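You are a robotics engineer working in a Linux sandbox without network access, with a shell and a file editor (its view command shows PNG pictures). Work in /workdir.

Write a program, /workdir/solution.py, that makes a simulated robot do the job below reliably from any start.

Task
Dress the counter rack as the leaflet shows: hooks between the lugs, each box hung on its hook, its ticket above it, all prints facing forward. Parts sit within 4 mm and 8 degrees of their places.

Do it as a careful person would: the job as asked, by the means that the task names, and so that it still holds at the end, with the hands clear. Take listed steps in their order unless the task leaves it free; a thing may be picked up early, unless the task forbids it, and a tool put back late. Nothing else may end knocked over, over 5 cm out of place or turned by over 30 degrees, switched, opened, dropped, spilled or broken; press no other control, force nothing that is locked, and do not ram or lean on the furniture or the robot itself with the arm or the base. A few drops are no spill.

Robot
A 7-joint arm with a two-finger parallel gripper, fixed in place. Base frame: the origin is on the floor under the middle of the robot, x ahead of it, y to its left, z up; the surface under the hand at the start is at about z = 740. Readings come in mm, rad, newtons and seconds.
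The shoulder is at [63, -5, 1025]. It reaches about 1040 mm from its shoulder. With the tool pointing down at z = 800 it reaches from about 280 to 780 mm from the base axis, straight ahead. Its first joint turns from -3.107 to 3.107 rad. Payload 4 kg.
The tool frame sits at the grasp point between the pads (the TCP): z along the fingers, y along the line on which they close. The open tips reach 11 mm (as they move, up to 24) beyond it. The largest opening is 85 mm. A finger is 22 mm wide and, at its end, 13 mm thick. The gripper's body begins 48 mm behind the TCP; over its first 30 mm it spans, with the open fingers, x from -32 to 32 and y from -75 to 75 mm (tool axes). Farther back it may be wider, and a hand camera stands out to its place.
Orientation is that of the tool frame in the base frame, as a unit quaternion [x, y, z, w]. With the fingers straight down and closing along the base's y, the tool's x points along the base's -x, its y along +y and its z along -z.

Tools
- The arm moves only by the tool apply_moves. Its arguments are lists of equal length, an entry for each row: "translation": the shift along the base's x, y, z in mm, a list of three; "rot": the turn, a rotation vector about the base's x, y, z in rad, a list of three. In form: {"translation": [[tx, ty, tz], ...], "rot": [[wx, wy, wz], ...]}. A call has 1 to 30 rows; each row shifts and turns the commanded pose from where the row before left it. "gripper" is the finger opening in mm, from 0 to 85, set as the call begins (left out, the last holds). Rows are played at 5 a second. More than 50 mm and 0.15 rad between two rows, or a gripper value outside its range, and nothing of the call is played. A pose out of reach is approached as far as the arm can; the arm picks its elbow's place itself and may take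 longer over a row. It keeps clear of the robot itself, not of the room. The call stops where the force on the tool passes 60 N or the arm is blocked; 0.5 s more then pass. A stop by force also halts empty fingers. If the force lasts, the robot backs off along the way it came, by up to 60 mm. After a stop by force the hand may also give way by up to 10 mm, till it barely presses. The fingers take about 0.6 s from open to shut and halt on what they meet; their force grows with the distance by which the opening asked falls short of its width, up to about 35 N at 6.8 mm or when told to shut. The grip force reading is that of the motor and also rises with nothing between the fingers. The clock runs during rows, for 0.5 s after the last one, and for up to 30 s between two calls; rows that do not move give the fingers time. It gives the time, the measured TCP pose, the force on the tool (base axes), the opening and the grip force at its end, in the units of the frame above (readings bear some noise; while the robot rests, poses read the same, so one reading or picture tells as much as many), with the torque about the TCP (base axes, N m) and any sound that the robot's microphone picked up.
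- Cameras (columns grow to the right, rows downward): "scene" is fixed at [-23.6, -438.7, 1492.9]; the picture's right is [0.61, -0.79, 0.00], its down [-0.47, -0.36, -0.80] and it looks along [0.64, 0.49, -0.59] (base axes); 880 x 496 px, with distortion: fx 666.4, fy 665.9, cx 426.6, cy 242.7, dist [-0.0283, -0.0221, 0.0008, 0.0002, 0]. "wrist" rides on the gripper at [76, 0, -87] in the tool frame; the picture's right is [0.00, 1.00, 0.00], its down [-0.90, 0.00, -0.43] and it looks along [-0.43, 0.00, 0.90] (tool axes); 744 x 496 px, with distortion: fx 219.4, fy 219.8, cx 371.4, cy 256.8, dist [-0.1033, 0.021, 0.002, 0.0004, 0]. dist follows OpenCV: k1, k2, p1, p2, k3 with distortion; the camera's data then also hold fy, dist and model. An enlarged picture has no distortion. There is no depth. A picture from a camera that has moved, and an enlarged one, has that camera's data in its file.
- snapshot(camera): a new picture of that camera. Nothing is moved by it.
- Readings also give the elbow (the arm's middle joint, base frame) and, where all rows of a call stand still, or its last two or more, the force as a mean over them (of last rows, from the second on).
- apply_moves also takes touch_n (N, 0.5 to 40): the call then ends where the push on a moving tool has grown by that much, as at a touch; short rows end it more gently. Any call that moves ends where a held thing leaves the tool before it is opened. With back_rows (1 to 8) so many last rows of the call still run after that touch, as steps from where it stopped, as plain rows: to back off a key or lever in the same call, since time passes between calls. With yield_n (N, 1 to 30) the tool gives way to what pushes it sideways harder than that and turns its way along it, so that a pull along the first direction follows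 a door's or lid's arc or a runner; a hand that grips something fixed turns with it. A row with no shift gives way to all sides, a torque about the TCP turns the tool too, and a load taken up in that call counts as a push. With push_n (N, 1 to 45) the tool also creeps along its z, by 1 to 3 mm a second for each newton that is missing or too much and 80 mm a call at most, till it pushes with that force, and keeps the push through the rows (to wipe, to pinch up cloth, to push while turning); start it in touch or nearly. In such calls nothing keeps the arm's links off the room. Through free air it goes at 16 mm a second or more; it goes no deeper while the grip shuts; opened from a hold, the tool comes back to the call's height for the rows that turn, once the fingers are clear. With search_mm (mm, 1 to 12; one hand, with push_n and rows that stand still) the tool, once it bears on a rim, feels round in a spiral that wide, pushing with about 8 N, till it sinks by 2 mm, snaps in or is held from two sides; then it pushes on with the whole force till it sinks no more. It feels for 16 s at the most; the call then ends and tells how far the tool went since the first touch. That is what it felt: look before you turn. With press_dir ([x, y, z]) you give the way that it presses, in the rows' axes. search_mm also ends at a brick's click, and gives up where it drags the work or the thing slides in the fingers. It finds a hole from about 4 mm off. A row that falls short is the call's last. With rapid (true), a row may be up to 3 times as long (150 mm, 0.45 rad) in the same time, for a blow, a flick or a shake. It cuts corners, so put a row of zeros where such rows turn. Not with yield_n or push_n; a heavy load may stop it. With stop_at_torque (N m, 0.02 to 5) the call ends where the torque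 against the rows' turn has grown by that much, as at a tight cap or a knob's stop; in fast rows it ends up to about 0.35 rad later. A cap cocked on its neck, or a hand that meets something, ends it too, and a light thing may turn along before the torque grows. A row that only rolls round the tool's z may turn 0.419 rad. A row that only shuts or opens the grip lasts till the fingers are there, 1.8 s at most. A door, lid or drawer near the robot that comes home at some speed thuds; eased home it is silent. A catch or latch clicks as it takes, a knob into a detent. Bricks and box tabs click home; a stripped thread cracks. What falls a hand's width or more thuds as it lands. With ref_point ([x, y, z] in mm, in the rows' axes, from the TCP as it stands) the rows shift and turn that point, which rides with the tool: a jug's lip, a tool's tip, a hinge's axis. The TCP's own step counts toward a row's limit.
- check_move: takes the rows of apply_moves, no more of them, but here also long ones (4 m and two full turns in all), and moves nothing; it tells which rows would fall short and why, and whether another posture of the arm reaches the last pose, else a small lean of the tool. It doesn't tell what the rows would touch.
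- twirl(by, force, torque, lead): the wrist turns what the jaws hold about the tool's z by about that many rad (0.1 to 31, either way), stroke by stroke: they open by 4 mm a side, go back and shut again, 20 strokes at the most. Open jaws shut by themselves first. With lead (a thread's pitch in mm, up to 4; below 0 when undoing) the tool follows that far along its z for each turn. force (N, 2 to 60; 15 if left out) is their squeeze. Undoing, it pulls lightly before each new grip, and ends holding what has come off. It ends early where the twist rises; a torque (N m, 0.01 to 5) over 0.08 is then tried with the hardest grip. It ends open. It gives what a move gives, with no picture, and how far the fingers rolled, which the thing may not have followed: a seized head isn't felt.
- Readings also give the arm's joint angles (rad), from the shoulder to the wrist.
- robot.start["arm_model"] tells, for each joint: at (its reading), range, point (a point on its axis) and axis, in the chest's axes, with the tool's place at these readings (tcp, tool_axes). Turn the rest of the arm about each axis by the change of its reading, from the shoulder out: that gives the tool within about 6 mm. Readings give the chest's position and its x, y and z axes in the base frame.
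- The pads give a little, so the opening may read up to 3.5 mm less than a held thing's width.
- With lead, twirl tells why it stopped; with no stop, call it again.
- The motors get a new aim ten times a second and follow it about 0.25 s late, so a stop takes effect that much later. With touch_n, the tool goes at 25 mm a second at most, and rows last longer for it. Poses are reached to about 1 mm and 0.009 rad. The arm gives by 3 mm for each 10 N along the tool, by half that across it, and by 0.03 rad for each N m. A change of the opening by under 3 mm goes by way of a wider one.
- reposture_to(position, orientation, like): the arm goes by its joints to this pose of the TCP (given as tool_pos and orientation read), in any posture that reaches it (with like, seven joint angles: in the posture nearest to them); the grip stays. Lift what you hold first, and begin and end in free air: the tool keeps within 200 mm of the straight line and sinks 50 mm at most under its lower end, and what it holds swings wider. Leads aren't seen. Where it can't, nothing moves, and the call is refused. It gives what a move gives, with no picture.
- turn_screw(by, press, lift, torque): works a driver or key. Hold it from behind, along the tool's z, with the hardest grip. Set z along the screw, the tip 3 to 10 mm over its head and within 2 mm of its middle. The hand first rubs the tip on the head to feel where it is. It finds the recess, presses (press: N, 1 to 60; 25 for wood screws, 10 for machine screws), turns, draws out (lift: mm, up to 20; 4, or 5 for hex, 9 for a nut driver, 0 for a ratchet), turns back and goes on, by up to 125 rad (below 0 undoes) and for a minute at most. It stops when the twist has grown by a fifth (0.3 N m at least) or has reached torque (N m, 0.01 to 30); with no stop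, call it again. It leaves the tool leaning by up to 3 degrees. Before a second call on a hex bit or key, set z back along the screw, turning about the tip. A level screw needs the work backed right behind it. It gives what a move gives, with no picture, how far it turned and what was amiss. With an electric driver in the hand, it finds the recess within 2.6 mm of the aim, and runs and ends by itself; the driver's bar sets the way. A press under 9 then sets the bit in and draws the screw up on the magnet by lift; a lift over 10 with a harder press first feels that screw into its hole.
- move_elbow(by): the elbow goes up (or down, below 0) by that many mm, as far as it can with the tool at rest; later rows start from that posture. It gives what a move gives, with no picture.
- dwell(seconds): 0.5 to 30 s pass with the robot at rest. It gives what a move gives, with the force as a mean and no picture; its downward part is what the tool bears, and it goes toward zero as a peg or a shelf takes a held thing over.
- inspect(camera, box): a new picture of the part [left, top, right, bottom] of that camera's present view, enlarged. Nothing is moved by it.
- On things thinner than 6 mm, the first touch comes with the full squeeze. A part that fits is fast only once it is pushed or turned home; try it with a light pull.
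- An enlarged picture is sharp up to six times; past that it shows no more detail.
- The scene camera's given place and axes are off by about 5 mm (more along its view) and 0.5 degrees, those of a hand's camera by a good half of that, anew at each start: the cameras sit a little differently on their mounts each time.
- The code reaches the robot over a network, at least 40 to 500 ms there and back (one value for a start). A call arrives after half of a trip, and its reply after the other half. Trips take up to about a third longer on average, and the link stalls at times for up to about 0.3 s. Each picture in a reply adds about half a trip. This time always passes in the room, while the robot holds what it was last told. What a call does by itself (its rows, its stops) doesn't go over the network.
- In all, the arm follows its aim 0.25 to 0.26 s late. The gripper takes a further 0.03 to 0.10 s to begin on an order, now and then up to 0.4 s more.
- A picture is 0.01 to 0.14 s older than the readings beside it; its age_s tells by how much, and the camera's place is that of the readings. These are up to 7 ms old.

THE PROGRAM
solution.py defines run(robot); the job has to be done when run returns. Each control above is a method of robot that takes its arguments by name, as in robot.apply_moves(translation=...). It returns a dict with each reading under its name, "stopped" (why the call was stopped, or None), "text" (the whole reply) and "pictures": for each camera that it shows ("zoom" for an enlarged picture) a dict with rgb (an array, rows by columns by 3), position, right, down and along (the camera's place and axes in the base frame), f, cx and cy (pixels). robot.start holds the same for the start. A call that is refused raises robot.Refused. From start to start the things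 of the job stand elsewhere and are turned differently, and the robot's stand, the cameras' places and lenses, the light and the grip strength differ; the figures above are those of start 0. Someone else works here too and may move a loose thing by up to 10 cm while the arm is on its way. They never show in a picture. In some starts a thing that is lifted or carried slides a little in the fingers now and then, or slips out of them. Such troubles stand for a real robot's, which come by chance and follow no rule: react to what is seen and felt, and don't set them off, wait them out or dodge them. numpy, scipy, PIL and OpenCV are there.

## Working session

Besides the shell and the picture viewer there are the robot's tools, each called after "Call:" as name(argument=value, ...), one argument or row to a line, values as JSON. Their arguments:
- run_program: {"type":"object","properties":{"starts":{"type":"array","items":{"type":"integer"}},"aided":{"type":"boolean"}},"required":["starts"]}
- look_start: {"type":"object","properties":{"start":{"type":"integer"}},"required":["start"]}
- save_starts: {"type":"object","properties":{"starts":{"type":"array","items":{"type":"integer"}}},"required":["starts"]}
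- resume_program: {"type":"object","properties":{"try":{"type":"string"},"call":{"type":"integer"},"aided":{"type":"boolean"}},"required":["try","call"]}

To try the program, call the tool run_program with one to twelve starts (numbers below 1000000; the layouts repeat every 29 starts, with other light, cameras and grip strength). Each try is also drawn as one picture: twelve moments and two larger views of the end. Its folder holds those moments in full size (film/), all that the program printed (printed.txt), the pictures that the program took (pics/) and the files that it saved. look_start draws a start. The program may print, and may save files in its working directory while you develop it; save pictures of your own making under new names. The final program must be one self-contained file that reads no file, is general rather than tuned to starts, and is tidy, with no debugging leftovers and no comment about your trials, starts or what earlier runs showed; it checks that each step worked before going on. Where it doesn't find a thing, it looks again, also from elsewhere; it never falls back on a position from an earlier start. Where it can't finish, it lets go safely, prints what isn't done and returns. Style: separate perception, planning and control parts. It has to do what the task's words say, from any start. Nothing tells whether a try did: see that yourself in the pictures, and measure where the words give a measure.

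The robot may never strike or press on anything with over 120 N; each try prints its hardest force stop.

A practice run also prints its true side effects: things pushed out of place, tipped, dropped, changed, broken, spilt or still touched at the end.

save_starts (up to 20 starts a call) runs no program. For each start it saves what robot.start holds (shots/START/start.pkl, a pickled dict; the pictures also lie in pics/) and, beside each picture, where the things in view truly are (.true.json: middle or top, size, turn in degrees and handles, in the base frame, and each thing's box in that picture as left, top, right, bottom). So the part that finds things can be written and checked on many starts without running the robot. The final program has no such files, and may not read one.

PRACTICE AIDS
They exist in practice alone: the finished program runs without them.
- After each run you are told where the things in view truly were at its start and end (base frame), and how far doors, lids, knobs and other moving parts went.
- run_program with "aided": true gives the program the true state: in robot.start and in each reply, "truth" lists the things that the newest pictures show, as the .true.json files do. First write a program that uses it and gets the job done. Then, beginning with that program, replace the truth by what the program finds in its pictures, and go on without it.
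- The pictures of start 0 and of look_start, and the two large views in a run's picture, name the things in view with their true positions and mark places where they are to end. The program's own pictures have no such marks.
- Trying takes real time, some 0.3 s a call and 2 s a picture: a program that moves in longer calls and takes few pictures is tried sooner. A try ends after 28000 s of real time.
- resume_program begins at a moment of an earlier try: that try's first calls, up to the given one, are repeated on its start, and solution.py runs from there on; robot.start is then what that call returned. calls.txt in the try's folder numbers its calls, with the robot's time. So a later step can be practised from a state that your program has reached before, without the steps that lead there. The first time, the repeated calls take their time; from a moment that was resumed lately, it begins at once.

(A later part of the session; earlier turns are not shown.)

```bash
cd /workdir && cat src/c_fit.py src/d_find.py
```

```text
# ======================================================================================
# Perception: pictures, and how well a shape at a place agrees with them
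# ======================================================================================

DIRECTIONS = 8
HUES = {"red": (2, 9, 0.42), "green": (134, 30, 0.22), "blue": (220, 18, 0.36),     # hue, its leeway,
        "yellow": (50, 9, 0.5), "wood": (27, 9, 0.26)}                              # least saturation


def sample(image, pixels):
    """Bilinear look-up of an image at an array of pixels."""
    flat = pixels.reshape(-1, 2).astype(np.float32)
    rows = np.zeros((-(-len(flat) // 1024) * 1024, 2), np.float32)
    rows[:len(flat)] = flat
    out = cv2.remap(image, rows.reshape(-1, 1024, 2), None, cv2.INTER_LINEAR, borderMode=cv2.BORDER_REPLICATE)
    return out.reshape(len(rows), -1)[:len(flat)].reshape(pixels.shape[:-1] + image.shape[2:])


def blur(image, sigma):
    return cv2.GaussianBlur(image, (0, 0), sigma)


def plain_grey(rgb):
    """The usual colour of a picture's dull, fairly bright parts: the table's, where that fills the view."""
    pixels = rgb[::4, ::4].reshape(-1, 3).astype(float)
    top = pixels.max(axis=1)
    dull = pixels[(np.ptp(pixels, axis=1) < 0.3 * top) & (top < 215)]
    return np.median(dull[dull.sum(axis=1) >= np.percentile(dull.sum(axis=1), 35)], axis=0)


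class View:
    """A picture with its camera.  `given` is the camera's reported pose and `pose` the corrected one;
    `hand` lists the blocks of the robot's hand that stood in the view; `grey` is the table's colour."""

    def __init__(self, picture, correction=np.eye(4), grey=None):
        self.rgb = np.ascontiguousarray(picture["rgb"])
        axes = np.column_stack([picture["right"], picture["down"], picture["along"]])
        self.given = pose(picture["position"], Rotation.from_matrix(axes).as_matrix())
        self.pose = self.given @ correction
        self.focal = np.array([picture["f"], picture.get("fy", picture["f"])], float)
        self.centre = np.array([picture["cx"], picture["cy"]], float)
        self.lens = np.array(picture.get("dist", np.zeros(5)), float)
        self.size = np.array(self.rgb.shape[1::-1])
        self.grey = plain_grey(self.rgb) if grey is None else grey
        self.tool, self.hand = None, []
        self._kept = {}

    @property
    def eye(self):
        return self.pose[:3, 3]

    def _keep(self, key, make):
        if key not in self._kept:
            self._kept[key] = make()
        return self._kept[key]

    def pixels(self, local):
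        """Where points, given in the camera's frame, lie in the picture."""
        x, y = (np.clip(local[..., i] / np.maximum(local[..., 2], 1e-3), -2.6, 2.6) for i in (0, 1))
        if self.lens.any():
            k1, k2, p1, p2, k3 = self.lens
            rr = np.minimum(x * x + y * y, 6.0 if k2 > 0 else 1.5)
            gain = 1 + rr * (k1 + rr * (k2 + rr * k3))
            x, y = (x * gain + 2 * p1 * x * y + p2 * (rr + 2 * x * x),
                    y * gain + p1 * (rr + 2 * y * y) + 2 * p2 * x * y)
        return np.stack([x, y], axis=-1) * self.focal + self.centre

    def project(self, points):
        return self.pixels(apply(inverse(self.pose), points))

    def scale(self, point):
        """Pixels to the mm at this point."""
        return self.focal[0] / max((point - self.eye) @ self.pose[:3, 2], 50.0)

    def sees(self, points, blockers=(), margin=4):
        pixels = self.project(points)
        seen = np.all((pixels > margin) & (pixels < self.size - 1 - margin), axis=-1)
        seen &= (points - self.eye) @ self.pose[:3, 2] > 20
        for block in [*self.hand, *blockers]:
            seen &= ~block.hides(self.eye, points)
        return seen

    def depths(self, blockers):
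        """For every fourth pixel, the depth at which the hand or one of these blocks ends the view."""
        def rays():
            pixels = 4 * grid(range(self.size[1] // 4 + 1), range(self.size[0] // 4 + 1))[:, None, ::-1] + 1.5
            matrix = np.array([[self.focal[0], 0, self.centre[0]], [0, self.focal[1], self.centre[1]], [0, 0, 1]])
            flat = cv2.undistortPoints(np.ascontiguousarray(pixels), matrix, self.lens).reshape(-1, 2)
            return np.column_stack([flat, np.ones(len(flat))]).reshape(-1, self.size[0] // 4 + 1, 3)
        ways = self._keep("rays", rays)
        depths = np.full(ways.shape[:2], np.inf, np.float32)
        for block in placed([*self.hand, *blockers], inverse(self.pose)):
            pixels = np.clip(self.pixels(block.corners()) / 4, -9, 999)
            (x0, y0), (x1, y1) = np.maximum(pixels.min(axis=0) - 3, 0), np.maximum(pixels.max(axis=0) + 4, 0)
            part = np.s_[int(y0):int(y1), int(x0):int(x1)]
            depths[part] = np.minimum(depths[part], block.entry(np.zeros(3), ways[part]))
        return depths

    def blurred(self, sigma):
        step = round(np.log(max(sigma, 0.7) / 0.7) / np.log(1.5))
        return self._keep(("blurred", step), lambda: blur(self.rgb.astype(np.float32), 0.7 * 1.5 ** step))

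    def _paints(self):
        hue, saturation, value = cv2.split(cv2.cvtColor(self.blurred(0.7) / np.float32(self.grey), cv2.COLOR_RGB2HSV))
        maps = {name: ramp(np.abs((hue - middle + 180) % 360 - 180), leeway + 6, leeway)
                * ramp(saturation, least - 0.1, least + 0.1) * ramp(value, 0.15, 0.3)
                for name, (middle, leeway, least) in HUES.items()}
        maps["white"] = ramp(saturation, 0.3, 0.14) * ramp(value, 0.3, 0.7) * (0.6 + 0.4 * ramp(value, 1.05, 1.3))
        maps["dark"] = ramp(value, 0.8, 0.65) * ramp(saturation, 0.5, 0.3)
        return [maps[name] for name in PAINTS[:-1]]

    def _edges(self, sigma):
        image = np.log(self.blurred(sigma) + 15)
        gx, gy = (cv2.Sobel(image, -1, dx, 1 - dx) * np.float32(np.hypot(sigma, 0.8) * 0.31) for dx in (1, 0))
        xx, xy, yy = ((a * b).mean(axis=2) for a, b in ((gx, gx), (gx, gy), (gy, gy)))
        for angle in (np.arange(DIRECTIONS) * 2 * np.pi / DIRECTIONS).astype(np.float32):
            across = np.sqrt(np.maximum(2 * (np.cos(angle) * (yy - xx) - 2 * np.sin(angle) * xy) - xx - yy, 0))
            yield ramp(across, 0.02, 1.02) / (ramp(across, 0.02, 1.02) + 0.06)

    def layers(self, radius):
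        """Maps that are high within about this many pixels of an edge in each direction, and of each paint."""
        step = round(np.log2(max(radius, 1.0)) * 2)
        radius = 2 ** (step / 2)
        shrink = max(1.0, radius / 2)

        def small(image):
            return cv2.resize(image, None, fx=1 / shrink, fy=1 / shrink, interpolation=cv2.INTER_AREA)

        def make():
            disc = cv2.getStructuringElement(cv2.MORPH_ELLIPSE, (2 * int(0.6 * radius) + 1,) * 2)
            edges = np.array([blur(small(cv2.dilate(e, disc)), 0.6 * radius / shrink)
                              for e in self._edges(max(0.7, radius / 6))])
            clutter = blur(edges.mean(axis=0), 2 * radius / shrink)
            paints = [blur(small(p), 0.7 * radius / shrink) for p in self._keep("paints", self._paints)]
            corners = np.minimum(edges, np.roll(edges, DIRECTIONS // 2, axis=0)).max(axis=0)
            paints.append(2.5 * corners * paints[PAINTS.index("white")])
            return np.concatenate([1.6 * (edges - 0.6 * clutter), 1.5 * np.array(paints) - 0.5]).astype(np.float16)
        return self._keep(("layers", step), make), shrink


class Sight:
    """A view made ready for scoring things near a point, to within a leeway in mm.  Blockers hide what lies
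    behind them; the parts of the picture that show `taken` blocks count for nothing else."""

    def __init__(self, view, point, leeway, blockers=(), taken=()):
        self.view, self.back, self.stride = view, inverse(view.pose), int(1 + leeway)
        self.layers, self.shrink = view.layers(leeway * view.scale(point))
        self.depths = view.depths(blockers)
        if taken:
            self.depths[np.isfinite(view.depths(taken))] = 0

    def look_up(self, local, layers):
        """The layers' values at points in the camera's frame; which are in the picture, and which in sight."""
        pixels = self.view.pixels(local) + 0.5
        inside = np.all((pixels > 2) & (pixels < self.view.size - 2 - self.shrink), axis=-1) & (local[..., 2] > 20)
        pixels[~inside] = 0
        (x, y), (column, row) = (np.moveaxis((pixels / k).astype(int), -1, 0) for k in (self.shrink, 4))
        return self.layers[layers, y, x], inside, inside & (local[..., 2] < self.depths[row, column] + 4)

    def tally(self, shape, places):
        """Sums of agreement, of weight seen and of weight hidden, for places turned much like the first."""
        locally = self.back @ places
        eye = inverse(locally[0])[:3, 3]
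        marks, ways = shape.edges_seen(eye, self.stride)
        dabs, paints, areas = shape.paint_seen(eye)
        along = self.view.pixels(apply(locally[0], marks + ways)) - self.view.pixels(apply(locally[0], marks))
        directions = np.rint(bearing(along.T) / np.pi * DIRECTIONS).astype(int) % DIRECTIONS
        weights = np.r_[np.full(len(marks), 0.6 / max(len(marks), 1)), 0.4 * areas / max(areas.sum(), 1)]
        values, inside, seen = self.look_up(apply(locally, np.vstack([marks, dabs])),
                                            np.r_[directions, DIRECTIONS + paints])
        return (values.astype(np.float32) * seen) @ weights, seen @ weights, (inside & ~seen) @ weights


def scores(shape, sights, places, doubt=0.0):
    """How well the shape, at each of these places, agrees with the sights: about 0.2 by chance, 1 at best.
    With doubt, that share of what is hidden counts against the place."""
    total, seen, hidden = np.sum([sight.tally(shape, places) for sight in sights], axis=0)
    return total / (seen + doubt * hidden + 0.12)


class Guess:
    """A place that is in doubt by sigma, along and about the axes of a frame."""

    def __init__(self, place, frame, sigma):
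        self.place, self.frame, self.sigma = place, frame, np.array(sigma, float)
        self._in_frame = inverse(frame) @ place

    def at(self, x):
        return self.frame @ nudge(x) @ self._in_frame


def climb(shape, sights, guess, x=np.zeros(6), spread=1.0, rounds=5, count=250, doubt=0.0):
    """Search near the guess, from its offset x on, for the offset that scores best.  Gives it and its score."""
    dice = np.random.default_rng(0)
    for shrink in spread * 0.6 ** np.arange(rounds):
        trials = x + np.vstack([np.zeros(6), dice.normal(size=(count, 6))]) * guess.sigma * shrink
        score = scores(shape, sights, guess.at(trials), doubt)
        best = np.argmax(score - 0.004 * ((trials / guess.sigma) ** 2).sum(axis=1))
        x = trials[best]
    return x, score[best]


def edge_rows(view, shape, model, x, sigma, reach, blockers):
    """For the shape's visible edge points: the contrast peaks across each (their offsets in steps and
    their worth), and the steps by which one sigma of each unknown moves the point."""
    locally = model(x, view)
    points, ways = shape.edges_seen(inverse(locally)[:3, 3])
    seen = view.sees(apply(view.pose @ locally, points), blockers)
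    if not seen.any():
        return None
    points, ways = points[seen], ways[seen]
    pixels = view.pixels(apply(locally, points))
    along = unit(view.pixels(apply(locally, points + 0.5 * ways)) - pixels)
    normal = along[:, ::-1] * (1, -1)
    step = max(0.5, reach * view.focal[0] / np.median(apply(locally, points)[:, 2]) / 16)
    slope = np.column_stack([((view.pixels(apply(model(x + probe, view), points)) - pixels) * normal).sum(axis=1)
                             for probe in np.diag(sigma * 0.01)]) * 100 / step
    line = pixels[:, None] + np.arange(-18, 19)[None, :, None] * step * normal[:, None]
    side = along[:, None] * max(1.5, step)
    colour = sum(sample(view.blurred(0.8 * step), line + k * side) for k in (-1, 0, 1)) / 3
    contrast = (np.linalg.norm(colour[:, 2:] - colour[:, :-2], axis=2)
                / np.sqrt(colour[:, 1:-1].mean(axis=2) / 100 + 0.25) / min(1.0, step))
    middle, left, right = contrast[:, 1:-1], contrast[:, :-2], contrast[:, 2:]
    peak = (middle >= left) & (middle > right)
    offsets = np.arange(-16, 17) + peak * 0.5 * (right - left) / np.maximum(2 * middle - left - right, 1e-6)
    return offsets, peak * middle / (middle + 25), slope


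def fit_edges(views, shape, model, sigma, x, reaches=(2.0, 1.2), blockers=()):
    """Refine the unknowns x, each expected within its sigma of 0, so that the shape's edges lie on those
    in the views.  model(x, view) gives the shape's pose in the camera's frame; reaches are the half widths,
    in mm, of the strips searched beside the edges.  Gives x and the share of edge points that were found."""
    sigma, support = np.asarray(sigma, float), 0.0
    for reach in reaches:
        rows = [r for r in (edge_rows(v, shape, model, x, sigma, reach, blockers) for v in views) if r]
        if sum(len(r[0]) for r in rows) < 12:
            return x, 0.0
        offsets, worths, slope = map(np.vstack, zip(*rows))
        step, index = np.zeros(len(x)), np.arange(len(slope))
        for width in (5, 4, 3, 2.5, 2, 2, 2):
            near = worths * np.exp(-0.5 * np.minimum(((offsets - (slope @ step)[:, None]) / width) ** 2, 60))
            best = near.argmax(axis=1)
            weight = near[index, best] * min(1.0, 60 / len(slope)) / width
            step = np.linalg.solve(slope.T @ (slope * weight[:, None]) + np.eye(len(x)),
                                   slope.T @ (weight * offsets[index, best]) - x / sigma)
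        x, support = x + step * sigma, np.mean(near[index, best] > 0.15)
    return x, support


class Fit(namedtuple("Fit", "place score support")):
    """A place with its score and the share of the shape's edges that were found there."""

    @property
    def worth(self):
        return self.score + self.support

    @property
    def sure(self):
        return self.worth > 1.15


def refine(shape, views, guess, blockers=(), leeways=(2.5, 1.0)):
    """The shape's place near a guess, to a fraction of a mm.  Coarse searches, fine ones and the guess itself
    each give a start; the one whose edges then fit best is taken."""
    starts, sights, fits = [np.zeros(6)], [], []
    for stage, leeway in enumerate(leeways):
        sights = [Sight(view, guess.frame[:3, 3], leeway, blockers) for view in views]
        starts = [climb(shape, sights, guess, x, spread=0.4 ** stage, count=400)[0] for x in starts] + [np.zeros(6)]
    for x in starts:
        x, support = fit_edges(views, shape, lambda x, view: inverse(view.pose) @ guess.at(x), guess.sigma, x,
                               blockers=blockers)
        fit = Fit(guess.at(x), scores(shape, sights, guess.at(x)[None])[0], support)
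        fits.append((fit.worth - 0.01 * ((x / guess.sigma) ** 2).sum(), fit))
    keep_fit(shape, views, guess, blockers, leeways)  # DEV
    return max(fits, key=lambda item: item[0])[1]


# ======================================================================================
# Perception: finding things on the table, and the hand camera's true place
# ======================================================================================

def about(place, shape, slide, sink, lean, turn):
    """A guess that may be off sideways, in height, in lean and about the vertical."""
    return Guess(place, pose(apply(place, shape.middle)), (slide, slide, sink, lean, lean, turn))


def pad_frame(tool, width):
    """The frame between the pads in which a held thing may slide: x from pad to pad, z as near upright as can be."""
    across = tool[:3, 1]
    back = unit(np.cross(UP, across))
    return pose(apply(tool, (0, 0, tip_reach(width) - 8)), np.column_stack([across, back, np.cross(across, back)]))


def between_pads(hand, shape):
    """A thing's pose in the tool frame once the pads have squared it and brought it to their middle."""
    axis = hand[:3, np.abs(hand[1, :2]).argmax()]
    middle = apply(hand, shape.middle)
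    square = pose(middle * (1, 0, 1), np.cross(axis, np.sign(axis[1]) * BACK))
    return square @ pose(-middle) @ hand


def showing(views, point, margin=10):
    return [view for view in views if view.sees(np.array([point]), margin=margin)[0]]


def hinted_patches(sights, paint, points, height, step):
    """Patches of a grid of points near which, at this height above them, some sight shows the paint."""
    hinted = np.zeros(points.shape[:2], np.uint8)
    for sight in sights:
        values, _, seen = sight.look_up(apply(sight.back, points + height * UP), DIRECTIONS + PAINTS.index(paint))
        hinted |= seen & (values > 0.0)
    disc = cv2.getStructuringElement(cv2.MORPH_ELLIPSE, (3 if paint == "corner" else 11,) * 2)
    points = points[cv2.dilate(hinted, disc) > 0]
    cells = (points[:, :2] // (24 * step)) @ (1000, 1)
    return [points[cells == cell] for cell in np.unique(cells)]


def ground(table, area, step, blocks):
    """A grid of points in an area (x from, to, y from, to) of the table, or on top of the low blocks there."""
    xs, ys = np.arange(area[0], area[1] + 1, step), np.arange(area[2], area[3] + 1, step)
    points = apply(table, grid(xs, ys, [0]))
    for block in blocks:
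        top = block.corners()[:, 2].max()
        if top < table[2, 3] + 20:
            over = np.all(np.abs(apply(inverse(block.frame), points)[:, :2]) < block.half[:2], axis=1)
            points[over, 2] = top
    return points.reshape(len(xs), len(ys), 3)


def distinct(fits, shape, count):
    """The best few of these fits, without those that are much like a better one."""
    kept, corners = [], corners_of(shape.blocks)
    for fit in sorted(fits, key=lambda fit: -fit.score):
        if all(np.abs(apply(fit.place, corners) - apply(other.place, corners)).max() > 12 for other in kept):
            kept.append(fit)
        if len(kept) == count:
            break
    return kept


def search(thing, rests, views, points, others=(), taken=(), step=5.0):
    """The likeliest places, best first, of a thing in one of these rests over a grid of points.
    `others` are the blocks of all known things, and `taken` those of the ones that bear nothing."""
    shape, loose, fits = thing.shape, rests is thing.fallen, []
    floor = points[..., 2].min()
    centres = [view.eye + view.pose[:3, 2] * (view.eye[2] - floor) / max(-view.pose[2, 2], 0.5) for view in views]
    sights = [Sight(view, centre, step, others, taken) for view, centre in zip(views, centres)]
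    turns = np.linspace(0, 2 * np.pi, 24 if np.ptp(corners_of(shape.blocks)) < 150 else 48, endpoint=False)
    for rest in rests:
        height = apply(rest, shape.middle)[2]
        for patch in hinted_patches(sights, thing.paint, points, height, step):
            near = [sight for sight in sights if sight.view.sees(patch[::7] + height * UP).any()]
            places = nudge(np.hstack([patch, 0 * patch]))
            for turn in turns if near else ():
                turned = places @ pose(turn=turn * UP) @ rest
                score = scores(shape, near, turned, doubt=0.3)
                fits += [Fit(turned[i], score[i], 0) for i in np.argsort(-score)[:3]]
    for count, leeway in ((40 if loose else 12, 0.6 * step), (10 if loose else 4, 0.3 * step)):
        sights, rough, fits = [Sight(v, c, leeway, others, taken) for v, c in zip(views, centres)], fits, []
        for fit in distinct(rough, shape, count):
            sink, lean = (2 * leeway, 0.06 * leeway) if loose else (0.3, 0.015)
            guess = about(fit.place, shape, leeway, sink, lean, 0.04 * leeway)
            near = [sight for sight in sights if showing([sight.view], guess.frame[:3, 3], -30)]
            if near:
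                x, score = climb(shape, near, guess, count=200, doubt=0.3)
                sunk = floor - apply(guess.at(x), shape.blocks[0].corners())[:, 2].min()
                if sunk < 5 and clearance(shape.blocks[:1], guess.at(x)[None], others)[0] > -4:
                    fits.append(Fit(guess.at(x), score, 0))
    return distinct(fits, shape, 4)


def print_ahead(box, place, views, blockers=()):
    """Above 0 if a box at this place has its print on the right side, below 0 if not, by 1 for each view that
    shows it plainly.  The printed side has the box's colour in its upper half, and the other side is white."""
    (w, d, h), votes = box.shape.blocks[0].half, []
    for view, side in itertools.product(views, (-1, 1)):
        points = apply(place, grid(np.linspace(-0.8, 0.8, 12) * w, [side * d], np.linspace(-1.0, -0.3, 10) * h))
        middle = points.mean(axis=0)
        facing = side * place[:3, 1] @ unit(view.eye - middle)
        plain = ramp(facing, 0.1, 0.22) * ramp(facing * h * view.scale(middle), 4, 10)
        points = points[view.sees(points, blockers)]
        if plain > 0 and len(points) > 50:
            colours = sample(view.blurred(0.7), view.project(points)) / view.grey
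            tints = 1.5 * (colours[:, ORDER.index(box.paint)] - colours.mean(axis=1)) / (colours.max(axis=1) + 0.01)
            votes.append(-side * plain * np.clip((tints.mean() / HUES[box.paint][2] - 0.3) / 0.15, -1, 1))
            log("   tint", box.name, view.n, side, round(facing, 2), round(plain, 2), round(tints.mean() / HUES[box.paint][2], 2))  # DEV
    return sum(votes)


def levelled(place, shape, blocks):
    """The place set flat on the table, or on the low block under it, if it is nearly so."""
    middle, axis = apply(place, shape.middle), place[:3, np.abs(place[2, :3]).argmax()]
    turn = np.cross(axis, np.sign(axis[2]) * UP)
    flat = pose(middle, turn) @ pose(-middle) @ place
    floor = ground(pose([*middle[:2], TABLE_Z]), (0, 0, 0, 0), 1.0, blocks)[0, 0, 2]
    sunk = floor - apply(flat, corners_of(shape.blocks))[:, 2].min()
    return shifted(flat, sunk * UP) if abs(sunk) < 2.0 and np.linalg.norm(turn) < 0.07 else place


def calibrate(views, rack, blockers):
    """The rack's place and the correction to the hand camera's pose that agree with views of the rack
    from several sides, and the share of the rack's edges that is then found."""
    def model(x, view):
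        return inverse(view.given @ nudge(x)) @ rack @ nudge([*x[6:9], 0, 0, x[9]])

    sigma = np.array([3, 3, 3, 0.006, 0.006, 0.006, 20, 20, 0.3, 0.06])
    corners, seen = corners_of(RACK.blocks), []
    for view in views:
        fit = refine(RACK, [view], about(rack, RACK, 12, 3, 0.006, 0.03), blockers, leeways=(10, 4, 1.5))
        seen.append(view.project(apply(fit.place, corners)))

    def misses(x):
        pixels = [view.pixels(apply(model(x, view), corners)) for view in views]
        return np.r_[0.3 * np.subtract(pixels, seen).ravel(), x / sigma]

    x = least_squares(misses, np.zeros(10), x_scale=sigma, loss="soft_l1").x
    x, support = fit_edges(views, RACK, model, sigma, x, (2.0, 1.5, 1.2), blockers)
    return rack @ nudge([*x[6:9], 0, 0, x[9]]), nudge(x), support
```

```bash
cd /workdir && cat src/k_arm.py src/z_dev.py; cat tmp/x4.py tmp/x4a.py tmp/x0.py tmp/ev.py tmp/ed.py; cat dev.py; cat build.py
```

```text
# ======================================================================================
# Planning: the arm's postures
# ======================================================================================

def tool_turn(heading, tilt):
    """The tool's rotation with the fingers leaning by tilt toward heading, the camera on that side."""
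    c, s, ct, st = np.cos(heading), np.sin(heading), np.cos(tilt), np.sin(tilt)
    x, z = np.array([c * ct, s * ct, st]), np.array([c * st, s * st, -ct])
    return np.column_stack([x, np.cross(z, x), z])


class Kinematics:
    """The arm as a shoulder, an elbow and a wrist, with its lengths taken from the robot's own model.
    The third joint swivels the elbow; for a given swivel the other joints follow in closed form."""

    SWIVELS = np.array([0.0, 0.35, -0.35, 0.7, -0.7, 1.1, -1.1])
    SENSES = np.array([UP, BACK, DOWN, BACK, DOWN, BACK, DOWN])
    MAST = np.array([-115.0, 162.0])        # seen from the shoulder

    def __init__(self, start):
        model = start["arm_model"]
        chest = pose(start["chest position"], np.array(start["chest axes"]).T)
        self.low, self.high = np.array(model["range"]).T
        points = apply(chest, np.vstack([model["point"], model["tcp"]]))
        self.shoulder = np.array([*points[0, :2], points[1, 2]])
        turns = self._turns(np.array(model["at"]))
        upper, fore = (points[3] - self.shoulder) @ turns[2], (points[5] - points[3]) @ turns[3]
        aside = (points[2] - self.shoulder) @ turns[1][:, 1]
        self.upper, self.fore = upper[2], fore[2]
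        self.offsets = aside, (points[5] - points[2]) @ turns[3][:, 1]
        self.hand = (points[7] - points[5]) @ turns[6][:, 2]

    def _turns(self, joints):
        turns = [Rotation.from_rotvec(joints[..., i, None] * self.SENSES[i]).as_matrix() for i in range(7)]
        return list(itertools.accumulate(turns, np.matmul))

    def _wrist(self, swivel, bend):
        """The wrist's place, seen from the shoulder with the first two joints at zero."""
        out, (a, b) = self.fore * np.sin(bend), self.offsets
        return np.stack([out * np.cos(swivel) + b * np.sin(swivel), a + b * np.cos(swivel) - out * np.sin(swivel),
                         self.upper + self.fore * np.cos(bend)], axis=-1)

    def tools(self, joints):
        """The tool's poses for rows of joint angles."""
        turns, out = self._turns(joints), np.tile(np.eye(4), (len(joints), 1, 1))
        wrist = self.shoulder + (turns[1] @ self._wrist(joints[:, 2], joints[:, 3])[..., None])[..., 0]
        out[:, :3, :3], out[:, :3, 3] = turns[6] * (-1, -1, 1), wrist + self.hand * turns[6][..., 2]
        return out

    def joints(self, tools, swivel):
        """Joint angles for these poses of the tool; the elbow is straight where one is out of reach."""
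        wrist, (a, b) = tools[:, :3, 3] - self.hand * tools[:, :3, 2] - self.shoulder, self.offsets
        rest = (wrist ** 2).sum(axis=1) - self.upper ** 2 - self.fore ** 2 - a * a - b * b - 2 * a * b * np.cos(swivel)
        along, across = 2 * self.fore * self.upper, -2 * self.fore * a * np.sin(swivel)
        bend = np.arctan2(across, along) + np.arccos(np.clip(rest / np.hypot(along, across), -1, 1))
        x, y, z = self._wrist(swivel, bend).T
        out = np.sqrt(np.maximum(wrist[:, 0] ** 2 + wrist[:, 1] ** 2 - y * y, 1.0))
        joints = np.zeros((len(tools), 7))
        joints[:, :4] = np.column_stack([bearing(wrist.T) - np.arctan2(y, out),
                                         np.arctan2(out, wrist[:, 2]) - np.arctan2(x, z), 0 * x + swivel, bend])
        m = np.swapaxes(self._turns(joints)[3], 1, 2) @ tools[:, :3, :3] * (-1, -1, 1)
        side = np.where(m[:, 0, 2] < 0, -1, 1)
        joints[:, 4] = -np.arctan2(side * m[:, 1, 2], side * m[:, 0, 2])
        joints[:, 5] = side * np.arccos(np.clip(m[:, 2, 2], -1, 1))
        joints[:, 6] = -np.arctan2(side * m[:, 2, 1], -side * m[:, 2, 0])
        return wrap(joints)

    def mast_room(self, joints):
        """How far the upper arm and the forearm stay from the robot's own camera mast, seen from above."""
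        turn = self._turns(joints)[1]
        elbow = turn[:, :2] @ (0, self.offsets[0], self.upper)
        wrist = (turn @ self._wrist(joints[:, 2], joints[:, 3])[..., None])[:, :2, 0]
        points = np.concatenate([np.linspace(0 * elbow, elbow, 9), np.linspace(elbow, wrist, 9)])
        return np.linalg.norm(points - self.MAST, axis=-1).min(axis=0)

    def strain(self, joints):
        """How awkward postures are: near a joint's end or the mast, stretched, with a straight wrist
        or the elbow aside."""
        room, mast_room = np.minimum(joints - self.low, self.high - joints), self.mast_room(joints)
        strain = (0.5 * joints[:, 2] ** 2 + 8 * (np.maximum(0, 0.4 - room) ** 2).sum(axis=1)
                  + 8 * np.maximum(0, 0.35 - np.abs(joints[:, 5])) ** 2 + 3 * np.maximum(0, 0.75 - joints[:, 3]) ** 2
                  + 0.002 * np.maximum(0, 140 - mast_room) ** 2)
        return np.where((room.min(axis=1) < 0.08) | (joints[:, 3] < 0.3) | (mast_room < 110), np.inf, strain)

    def posture(self, tools):
        """The strain of the easiest way to follow these poses, and its joint angles at each of them."""
        tools, count = np.array(tools), len(self.SWIVELS)
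        joints = self.joints(np.tile(tools, (count, 1, 1)), np.repeat(self.SWIVELS, len(tools)))
        strain = self.strain(joints).reshape(count, -1).max(axis=1)
        joints = joints.reshape(count, -1, 7)
        strain[np.abs(np.diff(joints, axis=1)).max(axis=(1, 2), initial=0) > 1.2] = np.inf
        return strain.min(), joints[strain.argmin()]


import pickle, time, traceback
np.set_printoptions(suppress=True, precision=2, linewidth=200)
LOG = open("log.txt", "w")
COUNT = [0]
JOB = [None]
T0 = time.time()
NAMES = {"hook": "display hook", "ticket": "hook ticket", "red box": "crayon box", "green box": "chalk box", "blue box": "paper clip box"}
def log(*a):
    print(*a, file=LOG, flush=True)
def watch(job): JOB[0] = job
def note(kind, arm, goal, extra):
    r = arm.reply; S = JOB[0].scene
    at = arm.tool[:3, 3] if S.rack is None else apply(inverse(S.rack), arm.tool[:3, 3])
    skip = ('t','tool_pos','orientation','contact_force','mean force','wrist_torque','finger_gap','grasp_force','joint angles','elbow','chest position','chest axes',"joints allow a turn about the tool's z of")
    log(f"      {kind} t={r['t']} at {at.round(1)} miss {(arm.tool[:3,3]-goal[:3,3]).round(1)} {np.linalg.norm(turn_between(arm.tool,goal)):.3f} F {np.array(r['contact_force'])} gap {arm.gap} {extra or '' if isinstance(extra,dict) else extra} {arm.stopped or ''}",
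        *[l for l in r['text'].split('\n') if l.split(':')[0] not in skip and l != arm.stopped and not l.startswith('stopped')])
def keep_picture(view, picture, arm):
    COUNT[0] += 1
    view.n = COUNT[0]; view.truth = getattr(arm, 'seen', None)
    S = JOB[0].scene
    p = dict(picture); p['rgb'] = cv2.imencode('.jpg', picture['rgb'], [cv2.IMWRITE_JPEG_QUALITY, 97, cv2.IMWRITE_JPEG_SAMPLING_FACTOR, cv2.IMWRITE_JPEG_SAMPLING_FACTOR_444])[1]
    with open("views.pkl", "ab") as f:
        pickle.dump(dict(n=COUNT[0], pic=p, correction=arm.correction, grey=arm.grey, tool=view.tool, gap=arm.gap, truth=view.truth, rack=S.rack,
                         places={t.name: t.place for t in S.things}, hand=JOB[0].handler.hand), f)
    log(f"      picture {COUNT[0]} f={picture['f']:.0f} real {time.time()-T0:.0f}")
def keep_fit(shape, views, guess, blockers, leeways):
    with open("refits.pkl", "ab") as f:
        pickle.dump(dict(marks=shape.marks if shape is not RACK else None, pics=[getattr(v, 'n', 0) for v in views], guess=(guess.place, guess.frame, guess.sigma), blockers=[(b.frame, b.half) for b in blockers], leeways=leeways), f)
def rel(a, b):
    d = inverse(a) @ b
    return f"{d[:3,3].round(1)} {np.degrees(turn_between(np.eye(4), d)).round(1)}"
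def where(S, place):
    p = inverse(S.rack) @ place
    return f"{p[:3,3].round(0)} yaw {np.degrees(bearing(p[:3,0])):.0f} down {-p[2,:3].round(2)}"
def centre_of(thing, place):
    c = corners_of(thing.shape.blocks)
    return apply(place, (0, -31.8, -8.5) if thing.kind == 'hook' else (c.min(0) + c.max(0)) / 2)
def show(thing, views, fit, place, tag="fit"):
    c = centre_of(thing, fit.place); err = ''
    T = [t for v in views for t in (v.truth or []) if t['name'] == NAMES.get(thing.name, NAMES.get(thing.kind, thing.name))]
    if T:
        t = min(T, key=lambda t: np.linalg.norm(t['centre'] - c))
        err = f"TRUE err {(JOB[0].scene.rack[:3,:3].T @ (c - t['centre'])).round(1)} tilt {np.degrees(np.arccos(np.clip(fit.place[2,2],-1,1))):.0f}/{t['tilt']}"
    log(f"    {tag} {thing.name} pics {[v.n for v in views]} score {fit.score:.2f} sup {fit.support:.2f} moved {rel(place, fit.place)} {err}")
    with open("fits.pkl", "ab") as f:
        pickle.dump(dict(tag=tag, name=thing.name, pics=[v.n for v in views], place=fit.place, guess=place, score=fit.score), f)
def rack_error(views, place):
    T = [t for v in views for t in (v.truth or []) if 'rack' in t['name']]
    if not T: return ''
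    S = JOB[0].scene; R = S.rack[:3, :3].T
    return f"TRUE err fit {(R @ (apply(place, (0, -22.5, 95)) - T[0]['centre'])).round(1)} kept {(R @ (apply(S.rack, (0, -22.5, 95)) - T[0]['centre'])).round(1)}"
def describe(transfer):
    tool = transfer.tool; x = abs(tool[0, 1]) > .5; z = tool[:3, 2]
    lean = np.degrees(np.arctan2(z[1] if x else z[0], -z[2])); side = np.sign((np.cross(tool[:3, 0], z))[0 if x else 1]) * (-1 if x else 1)
    return f"{'xy'[1-int(x)]}{lean:+.0f}{'+' if side>0 else '-'} tip {apply(tool,(0,0,tip_reach(transfer.width))).round(1)} " + (f"REST {where(JOB[0].scene, transfer.rest[-1])}" if transfer.rest else '')
def report(job):
    log("END", job.pilot.arm.reply['t'], f"real {time.time()-T0:.0f}", [(p.name, p.tries) for p in job.scene.parts if p.tries != 1 or not p.done])
    if job.scene.rack is not None:
        with open("end.pkl", "wb") as f: pickle.dump(dict(rack=job.scene.rack, places={t.name: t.place for t in job.scene.things}), f)
# development only: let parts fall at random moments to exercise the recovery
import random
_plain_call = Arm._call
PLAN = {}
def _dropping_call(self, control, **a):
    _plain_call(self, control, **a)
    H = JOB[0] and JOB[0].handler
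    if H and self.width and H.part and H.part.name in PLAN and control != 'dwell' and 'touch_n' not in a:
        PLAN[H.part.name] -= 1
        if PLAN[H.part.name] <= 0:
            del PLAN[H.part.name]
            log('DROP', H.part.name, where(JOB[0].scene, self.tool @ H.hand))
            z = np.zeros((4, 3)).tolist()
            self.robot.apply_moves(translation=z, rot=z, gripper=self.width + 4)
            self._read(self.robot.apply_moves(translation=z, rot=z, gripper=0.0))
Arm._call = _dropping_call
_plain_run = run
def run(robot):
    dice = random.Random(str(robot.start['tool_pos']) + SALT)
    for names, n in zip((['left hook', 'middle hook', 'right hook'], [c + ' box' for c in ORDER], [c + ' ticket' for c in ORDER]), DROPS):
        for name in dice.sample(names, n): PLAN[name] = dice.choice([1, 2, 2, 3, 3, 4])
    _plain_run(robot)
SALT='a'; DROPS=(1,1,1)
import sys; sys.path.insert(0,'/workdir')
import dev
def restore(robot, run, n, start):
    """A Job in the state of picture n of that run."""
    dev.G = globals()
    s0 = pickle.load(open(f'/workdir/shots/{start}/start.pkl','rb'))
    first = dict(robot.start); first['arm_model'] = s0['arm_model']
    r = robot.snapshot(camera='wrist'); first.update(robot.dwell(seconds=.5)); first['pictures'] = r['pictures']
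    class R:
        def __getattr__(s, k): return getattr(robot, k)
    rr = R(); rr.start = first
    job = Job(rr); d = dev.views_of(run)[n]
    job.scene.rack = job.scene.table = d['rack']; job.pilot.arm.correction = d['correction']; job.pilot.arm.grey = d['grey']
    for t in job.scene.things:
        t.place = d['places'][t.name]
        if t in job.scene.parts and t.place is not None and apart(t.place, job.scene.goal(t))[0] < 25: t.done = True
    return job, d
# true end state (from the last pictures' truth of aided runs) in the rack's frame, against the nominal places
import sys; sys.path.insert(0,'/workdir')
from dev import *
load(globals(),'e')
def last_truth(run):
    out=[]
    with open(f'/workdir/runs/{run}/views.pkl','rb') as f:
        while True:
            try: d=pickle.load(f)
            except EOFError: break
            out.append(d['truth'] or [])
    return [t for T in out[::-1][:7] for t in T], [t for T in out for t in T if 'rack' in t['name']]
NOM={'display hook':(-31.8,177.0),'hook ticket':(0,213.5),'crayon box':(-36.5,110.5),'chalk box':(-36.5,114.5),'paper clip box':(-36.5,123.5)}
def report(T,rack):
    seen={}
    for t in T:
        if t['name'] in NOM:
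            p=apply(inverse(rack),t['centre']); i=round(p[0]/90)
            d=p-(90*i,*NOM[t['name']]); yaw=np.degrees(wrap(np.radians(t['yaw'])-bearing(rack[:3,0])))
            seen.setdefault((t['name'].split()[-1],i),f"{d[0]:+.1f},{d[1]:+.1f},{d[2]:+.1f}={np.linalg.norm(d):.1f} y{yaw:+.0f} t{t.get('tilt','')}")
    for k in ('hook','box','ticket'): print('  ',k[:3],' | '.join(v for (n,i),v in sorted(seen.items()) if n==k))
if __name__=='__main__':
    for run in sys.argv[1:]:
        run=os.path.basename(run); T,R=last_truth(run); print(run)
        report(T,tpose(R[-1],(0,22.5,-95)))
def sub(f,a,b):
    f='/workdir/src/'+f; s=open(f).read(); assert s.count(a)==1,(f,a,s.count(a)); open(f,'w').write(s.replace(a,b))
def cut(f,a,z,b):
    f='/workdir/src/'+f; s=open(f).read(); assert s.count(a)==1,(f,a,s.count(a)); i=s.index(a); j=len(s) if z is None else s.index(z,i+1); open(f,'w').write(s[:i]+b+s[j:])
import glob,pickle,json,os,sys,time,re
import numpy as np, cv2
from mont import mont
np.set_printoptions(suppress=True,precision=2,linewidth=200)
G={}
def load(g,upto='y'):
    global G; G=g; g['keep_fit']=lambda *a:None
    for f in sorted(glob.glob('/workdir/src/[a-y]_*.py')):
        if os.path.basename(f)[0]<=upto: exec(compile(open(f).read(),f,'exec'),g)
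def draw(view,shape,place,img=None,col=(255,0,255),text=None):
    if img is None: img=view.rgb[:,:,::-1].copy()
    P=G['apply'](place,shape.edges_seen(G['apply'](G['inverse'](place),view.eye))[0])
    for u in view.project(P[view.sees(P)]):
        cv2.circle(img,(int(u[0]*16),int(u[1]*16)),18,col,-1,cv2.LINE_AA,4)
    if text: cv2.putText(img,text,(5,28),0,.9,(0,255,255),2)
    return img
def views_of(run):
    out={}
    with open(f'/workdir/runs/{run}/views.pkl','rb') as f:
        while True:
            try: d=pickle.load(f)
            except EOFError: break
            d['pic']['rgb']=cv2.imdecode(d['pic']['rgb'],1); out[d['n']]=d
    return out
def mkview(d,corr=None,grey=None):
    v=G['View'](d['pic'],d['correction'] if corr is None else corr,grey if grey is not None else d.get('grey')); v.tool=d['tool']
    if v.tool is not None: v.hand=G['placed'](G['hand_outline'](d['gap']),v.tool)
    v.n=d['n']; return v
def tpose(t, local): return G['pose'](t['centre'], [0, 0, np.radians(t['yaw'])]) @ G['pose'](local)
import glob,sys,re
final='final' in sys.argv
src=''.join(open(f).read() for f in sorted(glob.glob('/workdir/src/[a-y]_*.py')))
if final: src=''.join(l for l in src.splitlines(True) if not l.rstrip().endswith('# DEV'))
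else:
    src+=open('/workdir/src/z_dev.py').read()
    for a in sys.argv[1:]: src+='\n'+open(a).read()
compile(src,'solution.py','exec'); open('/workdir/solution.py','w').write(src); print(len(src.splitlines()),'lines')
```

```bash
cd /workdir && ls runs | tail -20; ls runs/023_*9* 2>/dev/null | head -20; cat tmp/sheet.py tmp/ov.py tmp/p1.py
```

```text
013_start9
014_start2
015_start2
016_start2
017_start2
018_start2
019_start2
020_start0
020_start5
021_start2
022_start1
022_start12
022_start13
022_start27
022_start3
022_start8
023_start0
023_start21
023_start6
023_start9
calls.txt
end.pkl
film
film.png
fits.pkl
log.txt
pics
printed.txt
refits.pkl
solution.py
views.pkl
import sys; sys.path.insert(0,'/workdir')
from dev import *
V=views_of(sys.argv[1]); cols,w=int(sys.argv[2]),int(sys.argv[3]); ims=[]
for n in eval(sys.argv[4]):
    if n in V:
        i=V[n]['pic']['rgb'][:,:,::-1].copy(); cv2.putText(i,str(n),(5,30),0,1,(0,255,255),2); ims.append(i)
mont(ims,cols,'/workdir/tmp/m.jpg',w); print(len(V),'ok')
import sys; sys.path.insert(0,'/workdir')
from dev import *
load(globals(),'e')
run=sys.argv[1]; V=views_of(run); S=Scene(); F=[]
with open(f'runs/{run}/fits.pkl','rb') as f:
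    while True:
        try: F.append(pickle.load(f))
        except EOFError: break
ims=[]
for n in eval(sys.argv[4]):
    v=mkview(V[n]); img=None
    for f in F:
        if n in f['pics']: img=draw(v,[t for t in S.things if t.name==f['name']][0].shape,f['place'],img)
    img=v.rgb[:,:,::-1].copy() if img is None else img
    cv2.putText(img,str(n),(5,30),0,1,(0,255,255),2); ims.append(img)
mont(ims,int(sys.argv[2]),'tmp/m.jpg',int(sys.argv[3]))
# grip families and planning on true layouts
import sys; sys.path.insert(0,'/workdir')
from dev import *; load(globals(),'l')
C=pickle.load(open('tmp/calib.pkl','rb')); K=Kinematics(pickle.load(open('shots/0/start.pkl','rb')))
NAME={'red box':'crayon box','green box':'chalk box','blue box':'paper clip box'}
def truth_scene(rack,T):
    S=Scene(); S.rack=S.table=rack
    def uniq(name):
        o=[]
        for t in T:
            if t['name']==name and all(np.linalg.norm(np.subtract(t['centre'],u['centre']))>10 for u in o): o.append(t)
        return o
    for b in S.boxes:
        t=uniq(NAME[b.name]); h=BOX_SIZES[b.paint][2]
        if t: b.place=tpose(t[0],(0,0,(h+26)/2-26))
    for h,t in zip(S.hooks,uniq('display hook')): h.place=tpose(t,(0,31.8,8.5))
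    for h,t in zip(S.tickets,uniq('hook ticket')): h.place=tpose(t,(0,0,-11))
    for t in uniq('hook holder'): S.holders[0].place=tpose(t,(0,12.8,-28))
    for t in uniq('ticket holder'): S.holders[1].place=tpose(t,(0,0,-9))
    return S
def describe(tool):
    x=abs(tool[0,1])>.5; z=tool[:3,2]
    lean=np.degrees(np.arctan2(z[1] if x else z[0],-z[2])); side=np.sign((np.cross(tool[:3,0],z))[0 if x else 1])*(-1 if x else 1)
    return f"{'xy'[1-int(x)]}{lean:+.0f}{'+' if side>0 else '-'}"
if __name__=='__main__':
  S=Scene()
  for p in (S.hooks[0],S.boxes[0],S.tickets[0]):
    t0=time.time(); F=grips_on(p.kind,p.shape); print(p.kind,len(F),sum(len(f.tools) for f in F),f'{time.time()-t0:.1f}s')
  R=pickle.load(open('tmp/racks.pkl','rb'))
  for s in eval(sys.argv[1]):
    T=sum([json.load(open(f))['things'] for f in glob.glob(f'shots/{s}/pics/*.true.json')],[])
    S=truth_scene(R[s],T); P=Planner(K,S); row=[]; t0=time.time()
    for p in S.parts:
        if p.place is not None:
            try:
                tr=P.transfer(p); row.append(describe(tr.tool)+('R' if tr.rest else ''))
                if len(sys.argv)>2: print(p.name,apply(tr.tool,(0,0,tip_reach(tr.width))))
            except Trouble as e: row.append('FAIL')
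        else: row.append('?')
        p.place=S.goal(p); p.done=True
    print(s,*row,f'{time.time()-t0:.0f}s',flush=True)
```

```bash
cd /workdir && grep -v "^      " runs/023_start21/log.txt | cut -c1-190 | grep -n -A30 "DROP red ticket" | head -70; ls runs/023_start21/film | head -20
```

```text
137:DROP red ticket [-90.  -6. 238.] yaw 0 down [-0.01  0.02 -1.  ]
138-TROUBLE a part slipped from the fingers
139-    fit red ticket pics [70, 71] score 0.06 sup 0.41 moved [0.8 6.  1.1] [-0.3  6.1  5.6] TRUE err [ 3.8 43.2 47.5] tilt 6/106
140-    fit red ticket pics [70, 71] score -0.12 sup 0.16 moved [-0.8 -0.1  0.1] [-0.4  0.6  0.7] TRUE err [ 1.1 33.3 46.5] tilt 6/106
141-  JUDGE red ticket 0.06 misfit 1.88 [0.8 6.  1.1] [-0.3  6.1  5.6]
142-  RACK again 0.94 0.93 [-0.2  0.5 -0. ] [-0.  -0.  -0.1] TRUE err fit [-0.4 -0.8 -0. ] kept [-0.2 -1.3 -0. ]
143-    fit hook holder pics [73, 74, 75, 76] score 0.90 sup 0.94 moved [-0.1  0.6 -0. ] [-0.   0.   0.4] TRUE err [-0.2 -0.2  0. ] tilt 0/0
144-    fit ticket holder pics [72, 73, 74] score 0.90 sup 0.95 moved [1.  0.5 0.2] [ 0.4  0.2 -0.1] TRUE err [ 0.4 -0.7  0. ] tilt 0/0
145-    fit green ticket pics [72, 73, 74, 77] score 0.59 sup 0.93 moved [ 1.3 -0.3 -0.3] [-0.4  0.  -0.1] TRUE err [ 0.3 -0.5 -1.2] tilt 3/4
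146-SEEK red ticket False []
147-SEEK red ticket True [(0.37, '[-174.  140.   18.] yaw 173 down [0.11 0.98 0.19]'), (0.33, '[-151.  135.   18.] yaw 178 down [ 0.03  1.   -0.01]'), (0.27, '[-122.  135.   19.] yaw 174 down [0
148-SEEK red ticket True [(0.64, '[-198.  140.    1.] yaw -90 down [ 0.05  1.   -0.01]'), (0.63, '[-187.  140.    3.] yaw -99 down [ 0.13  0.96 -0.24]'), (0.61, '[-148.  135.   13.] yaw 83 down 
149-    fit red ticket pics [78, 79] score 0.10 sup 0.38 moved [-0.3  0.9 -0.2] [1.5 0.5 2.3] TRUE err [-119.8  153.2 -156.1] tilt 101/106
150-    fit red ticket pics [78, 79] score 0.11 sup 0.33 moved [ 0.2 -0.3  0.3] [ 0.4  0.5 -1. ] TRUE err [-109.7  154.9 -159.8] tilt 74/106
151-    fit red ticket pics [78, 79] score 0.10 sup 0.35 moved [ 0.6 -0.7 -0.3] [-1.3 -0.4 -0.6] TRUE err [-119.6  152.5 -158.1] tilt 96/106
152-    fit red ticket pics [80, 81] score 0.06 sup 0.37 moved [ 0.   0.6 -0.5] [ 0.3 -0.  -1.1] TRUE err [ -82.8  154.6 -154.6] tilt 102/106
153-    fit red ticket pics [80, 81] score 0.04 sup 0.36 moved [-0.3 -0.8  0.9] [-1.3 -0.5 -1.4] TRUE err [ -97.9  152.3 -163.4] tilt 69/106
154-    fit red ticket pics [80, 81] score 0.04 sup 0.36 moved [1.1 1.4 1.9] [-1.3 -0.8  1.3] TRUE err [-101.1  152.3 -162.9] tilt 68/106
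155-SEEK red ticket False []
156-SEEK red ticket True [(0.34, '[-51. -47.  22.] yaw -93 down [0.16 0.99 0.01]'), (0.29, '[ 13. -58.  18.] yaw -179 down [-0.17 -0.99  0.02]'), (0.28, '[-13. -52.  17.] yaw -94 down [-0.01  1.
157-SEEK red ticket True [(0.39, '[-509.   -4.   13.] yaw -1 down [-0.04  1.    0.05]'), (0.33, '[-48. -48.  12.] yaw -91 down [0.2  0.98 0.02]'), (0.29, '[ 24. -51.  15.] yaw 92 down [ 0.07  0.
158-SEEK red ticket False []
159-SEEK red ticket True [(0.37, '[-159.  137.    4.] yaw -9 down [-0.13  0.97 -0.2 ]'), (0.35, '[-153.  157.   16.] yaw -94 down [ 0.31  0.95 -0.06]'), (0.34, '[-194.  165.   11.] yaw 107 down 
160-SEEK red ticket True [(0.67, '[-106.  244.   14.] yaw -100 down [ 0.42 -0.9   0.13]'), (0.64, '[-139.  243.   18.] yaw 78 down [-0.38 -0.92  0.08]'), (0.64, '[-105.  233.   20.] yaw -96 down
161-PART green ticket [238. -62.  18.] yaw -22 down [ 0.   -0.06 -1.  ] x+23+ tip [0.  4.2 9.8] 
162-    fit green ticket pics [100] score 0.77 sup 0.96 moved [ 0.3 -0.7  0.1] [0.1 0.  0.3] TRUE err [ 0.3 -1.3 -1.1] tilt 3/4
163-    fit green ticket pics [101] score 0.82 sup 1.00 moved [-0.1  0.1  0.3] [ 0.8 -0.2 -0.5] TRUE err [ 0.1 -1.2 -0.9] tilt 4/4
164-    held green ticket pics [102] score 0.79 sup 0.92 moved [ 0.2 -0.3 -0.4] [-0.2  0.5  0.1] TRUE err [-0.1 -2.  -1. ] tilt 4/4
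165-  RACK again 0.74 0.88 [ 0.2 -0.1 -0.1] [ 0. -0.  0.] TRUE err fit [-0.  -1.3 -0.1] kept [-0.3 -1.1 -0. ]
166-    held green ticket pics [104] score 0.82 sup 0.82 moved [0.  0.3 1.3] [-0.1  0.2  0.3] TRUE err [ 0.5 -0.6  0.6] tilt 1/1
167-    fit middle hook pics [104] score 0.71 sup 0.80 moved [ 0.1 -0.3 -0. ] [ 0.5  0.4 -0. ] TRUE err [ 0.2 -0.9  0.3] tilt 3/3
00_0s.png
01_46s.png
02_141s.png
03_265s.png
04_415s.png
05_639s.png
06_953s.png
07_1199s.png
08_1487s.png
09_1950s.png
10_2449s.png
11_2874s.png
```

```bash
cd /workdir && grep -v "^      " runs/023_start9/log.txt | cut -c1-190 | grep -n -A14 "DROP .* hook" | head -40
```

```text
48:DROP left hook [-139.  -63.  228.] yaw -1 down [ 0.01  0.   -1.  ]
49-TROUBLE a part slipped from the fingers
50-  RACK again 0.97 0.97 [ 0.2  0.1 -0. ] [-0.  0.  0.] TRUE err fit [ 0.8 -0.7 -0.1] kept [ 0.5 -0.9 -0. ]
51-    fit red box pics [21, 22, 23] score 0.71 sup 0.96 moved [ 0.1  0.  -0. ] [-0.   0.  -0.1] TRUE err [-0.1 -0.7  0. ] tilt 0/0
52-    fit green box pics [19, 20, 21, 22, 23] score 0.81 sup 0.98 moved [-0.   0.1 -0. ] [-0.  -0.  -0.1] TRUE err [-0.1 -0.1  0. ] tilt 0/0
53-    fit blue box pics [20, 21, 22, 23] score 0.81 sup 0.98 moved [-0.1 -0.1 -0. ] [0. 0. 0.] TRUE err [ 0.2 -0.5  0. ] tilt 0/0
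54-    fit hook holder pics [19, 20, 21, 22] score 0.91 sup 0.99 moved [ 0.4 -0.2 -0. ] [-0.   0.  -0.6] TRUE err [ 0.  -0.5  0. ] tilt 0/0
55-    fit ticket holder pics [21, 22, 23] score 0.86 sup 1.00 moved [ 0.1 -0.2 -0. ] [ 0.2 -0.1  0. ] TRUE err [ 0.5 -0.1 -0. ] tilt 0/0
56-    fit middle hook pics [19, 20, 21] score 0.76 sup 0.94 moved [ 0.3 -0.5 -0. ] [ 0.4  0.3 -0.3] TRUE err [ 0.2 -0.2 -0.1] tilt 1/1
57-    fit red ticket pics [21, 22, 23, 24] score 0.81 sup 0.95 moved [-0.1 -0.1 -0. ] [-0.2  0.2  0.2] TRUE err [ 0.4 -1.4 -0.1] tilt 3/3
58-    fit green ticket pics [21, 22, 23, 24] score 0.71 sup 0.96 moved [-0.   1.  -0.3] [ 1.5 -0.2 -0.2] TRUE err [ 0.2 -1.  -0.5] tilt 3/3
59-    fit blue ticket pics [21, 22, 23, 24] score 0.82 sup 0.96 moved [-0.1  0.1 -0. ] [0.2 0.2 0.1] TRUE err [-0.  -0.8 -0.3] tilt 3/3
60-SEEK left hook False [(0.24, '[-245. -155.   56.] yaw 111 down [-0.  0. -1.]'), (0.22, '[-239. -151.   56.] yaw 27 down [ 0.01 -0.   -1.  ]'), (0.18, '[-239. -153.   56.] yaw -5 down [ 0.01 
61-SEEK left hook True [(0.69, '[-211.  -62.   13.] yaw -138 down [-0.98 -0.14  0.14]'), (0.59, '[-194.  -73.   43.] yaw -7 down [-0.3  -0.31 -0.9 ]'), (0.57, '[-210.  -60.   15.] yaw -179 down
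62-    fit left hook pics [25, 26] score 0.66 sup 0.78 moved [-0.2 -0.1  0.4] [0.7 2.3 2.2] TRUE err [ 0.8  0.7 -2.1] tilt 90/90
```

```bash
cd /workdir && python3 tmp/sheet.py 023_start21 2 700 "[70,71]" && cp tmp/m.jpg tmp/m1.jpg && python3 tmp/ov.py 023_start9 2 700 "[25,26]" && python3 -c "
import cv2,numpy as np
a=cv2.imread('tmp/m1.jpg');b=cv2.imread('tmp/m.jpg');cv2.imwrite('tmp/m.jpg',np.vstack([a,b]))"
```

```text
291 ok
```

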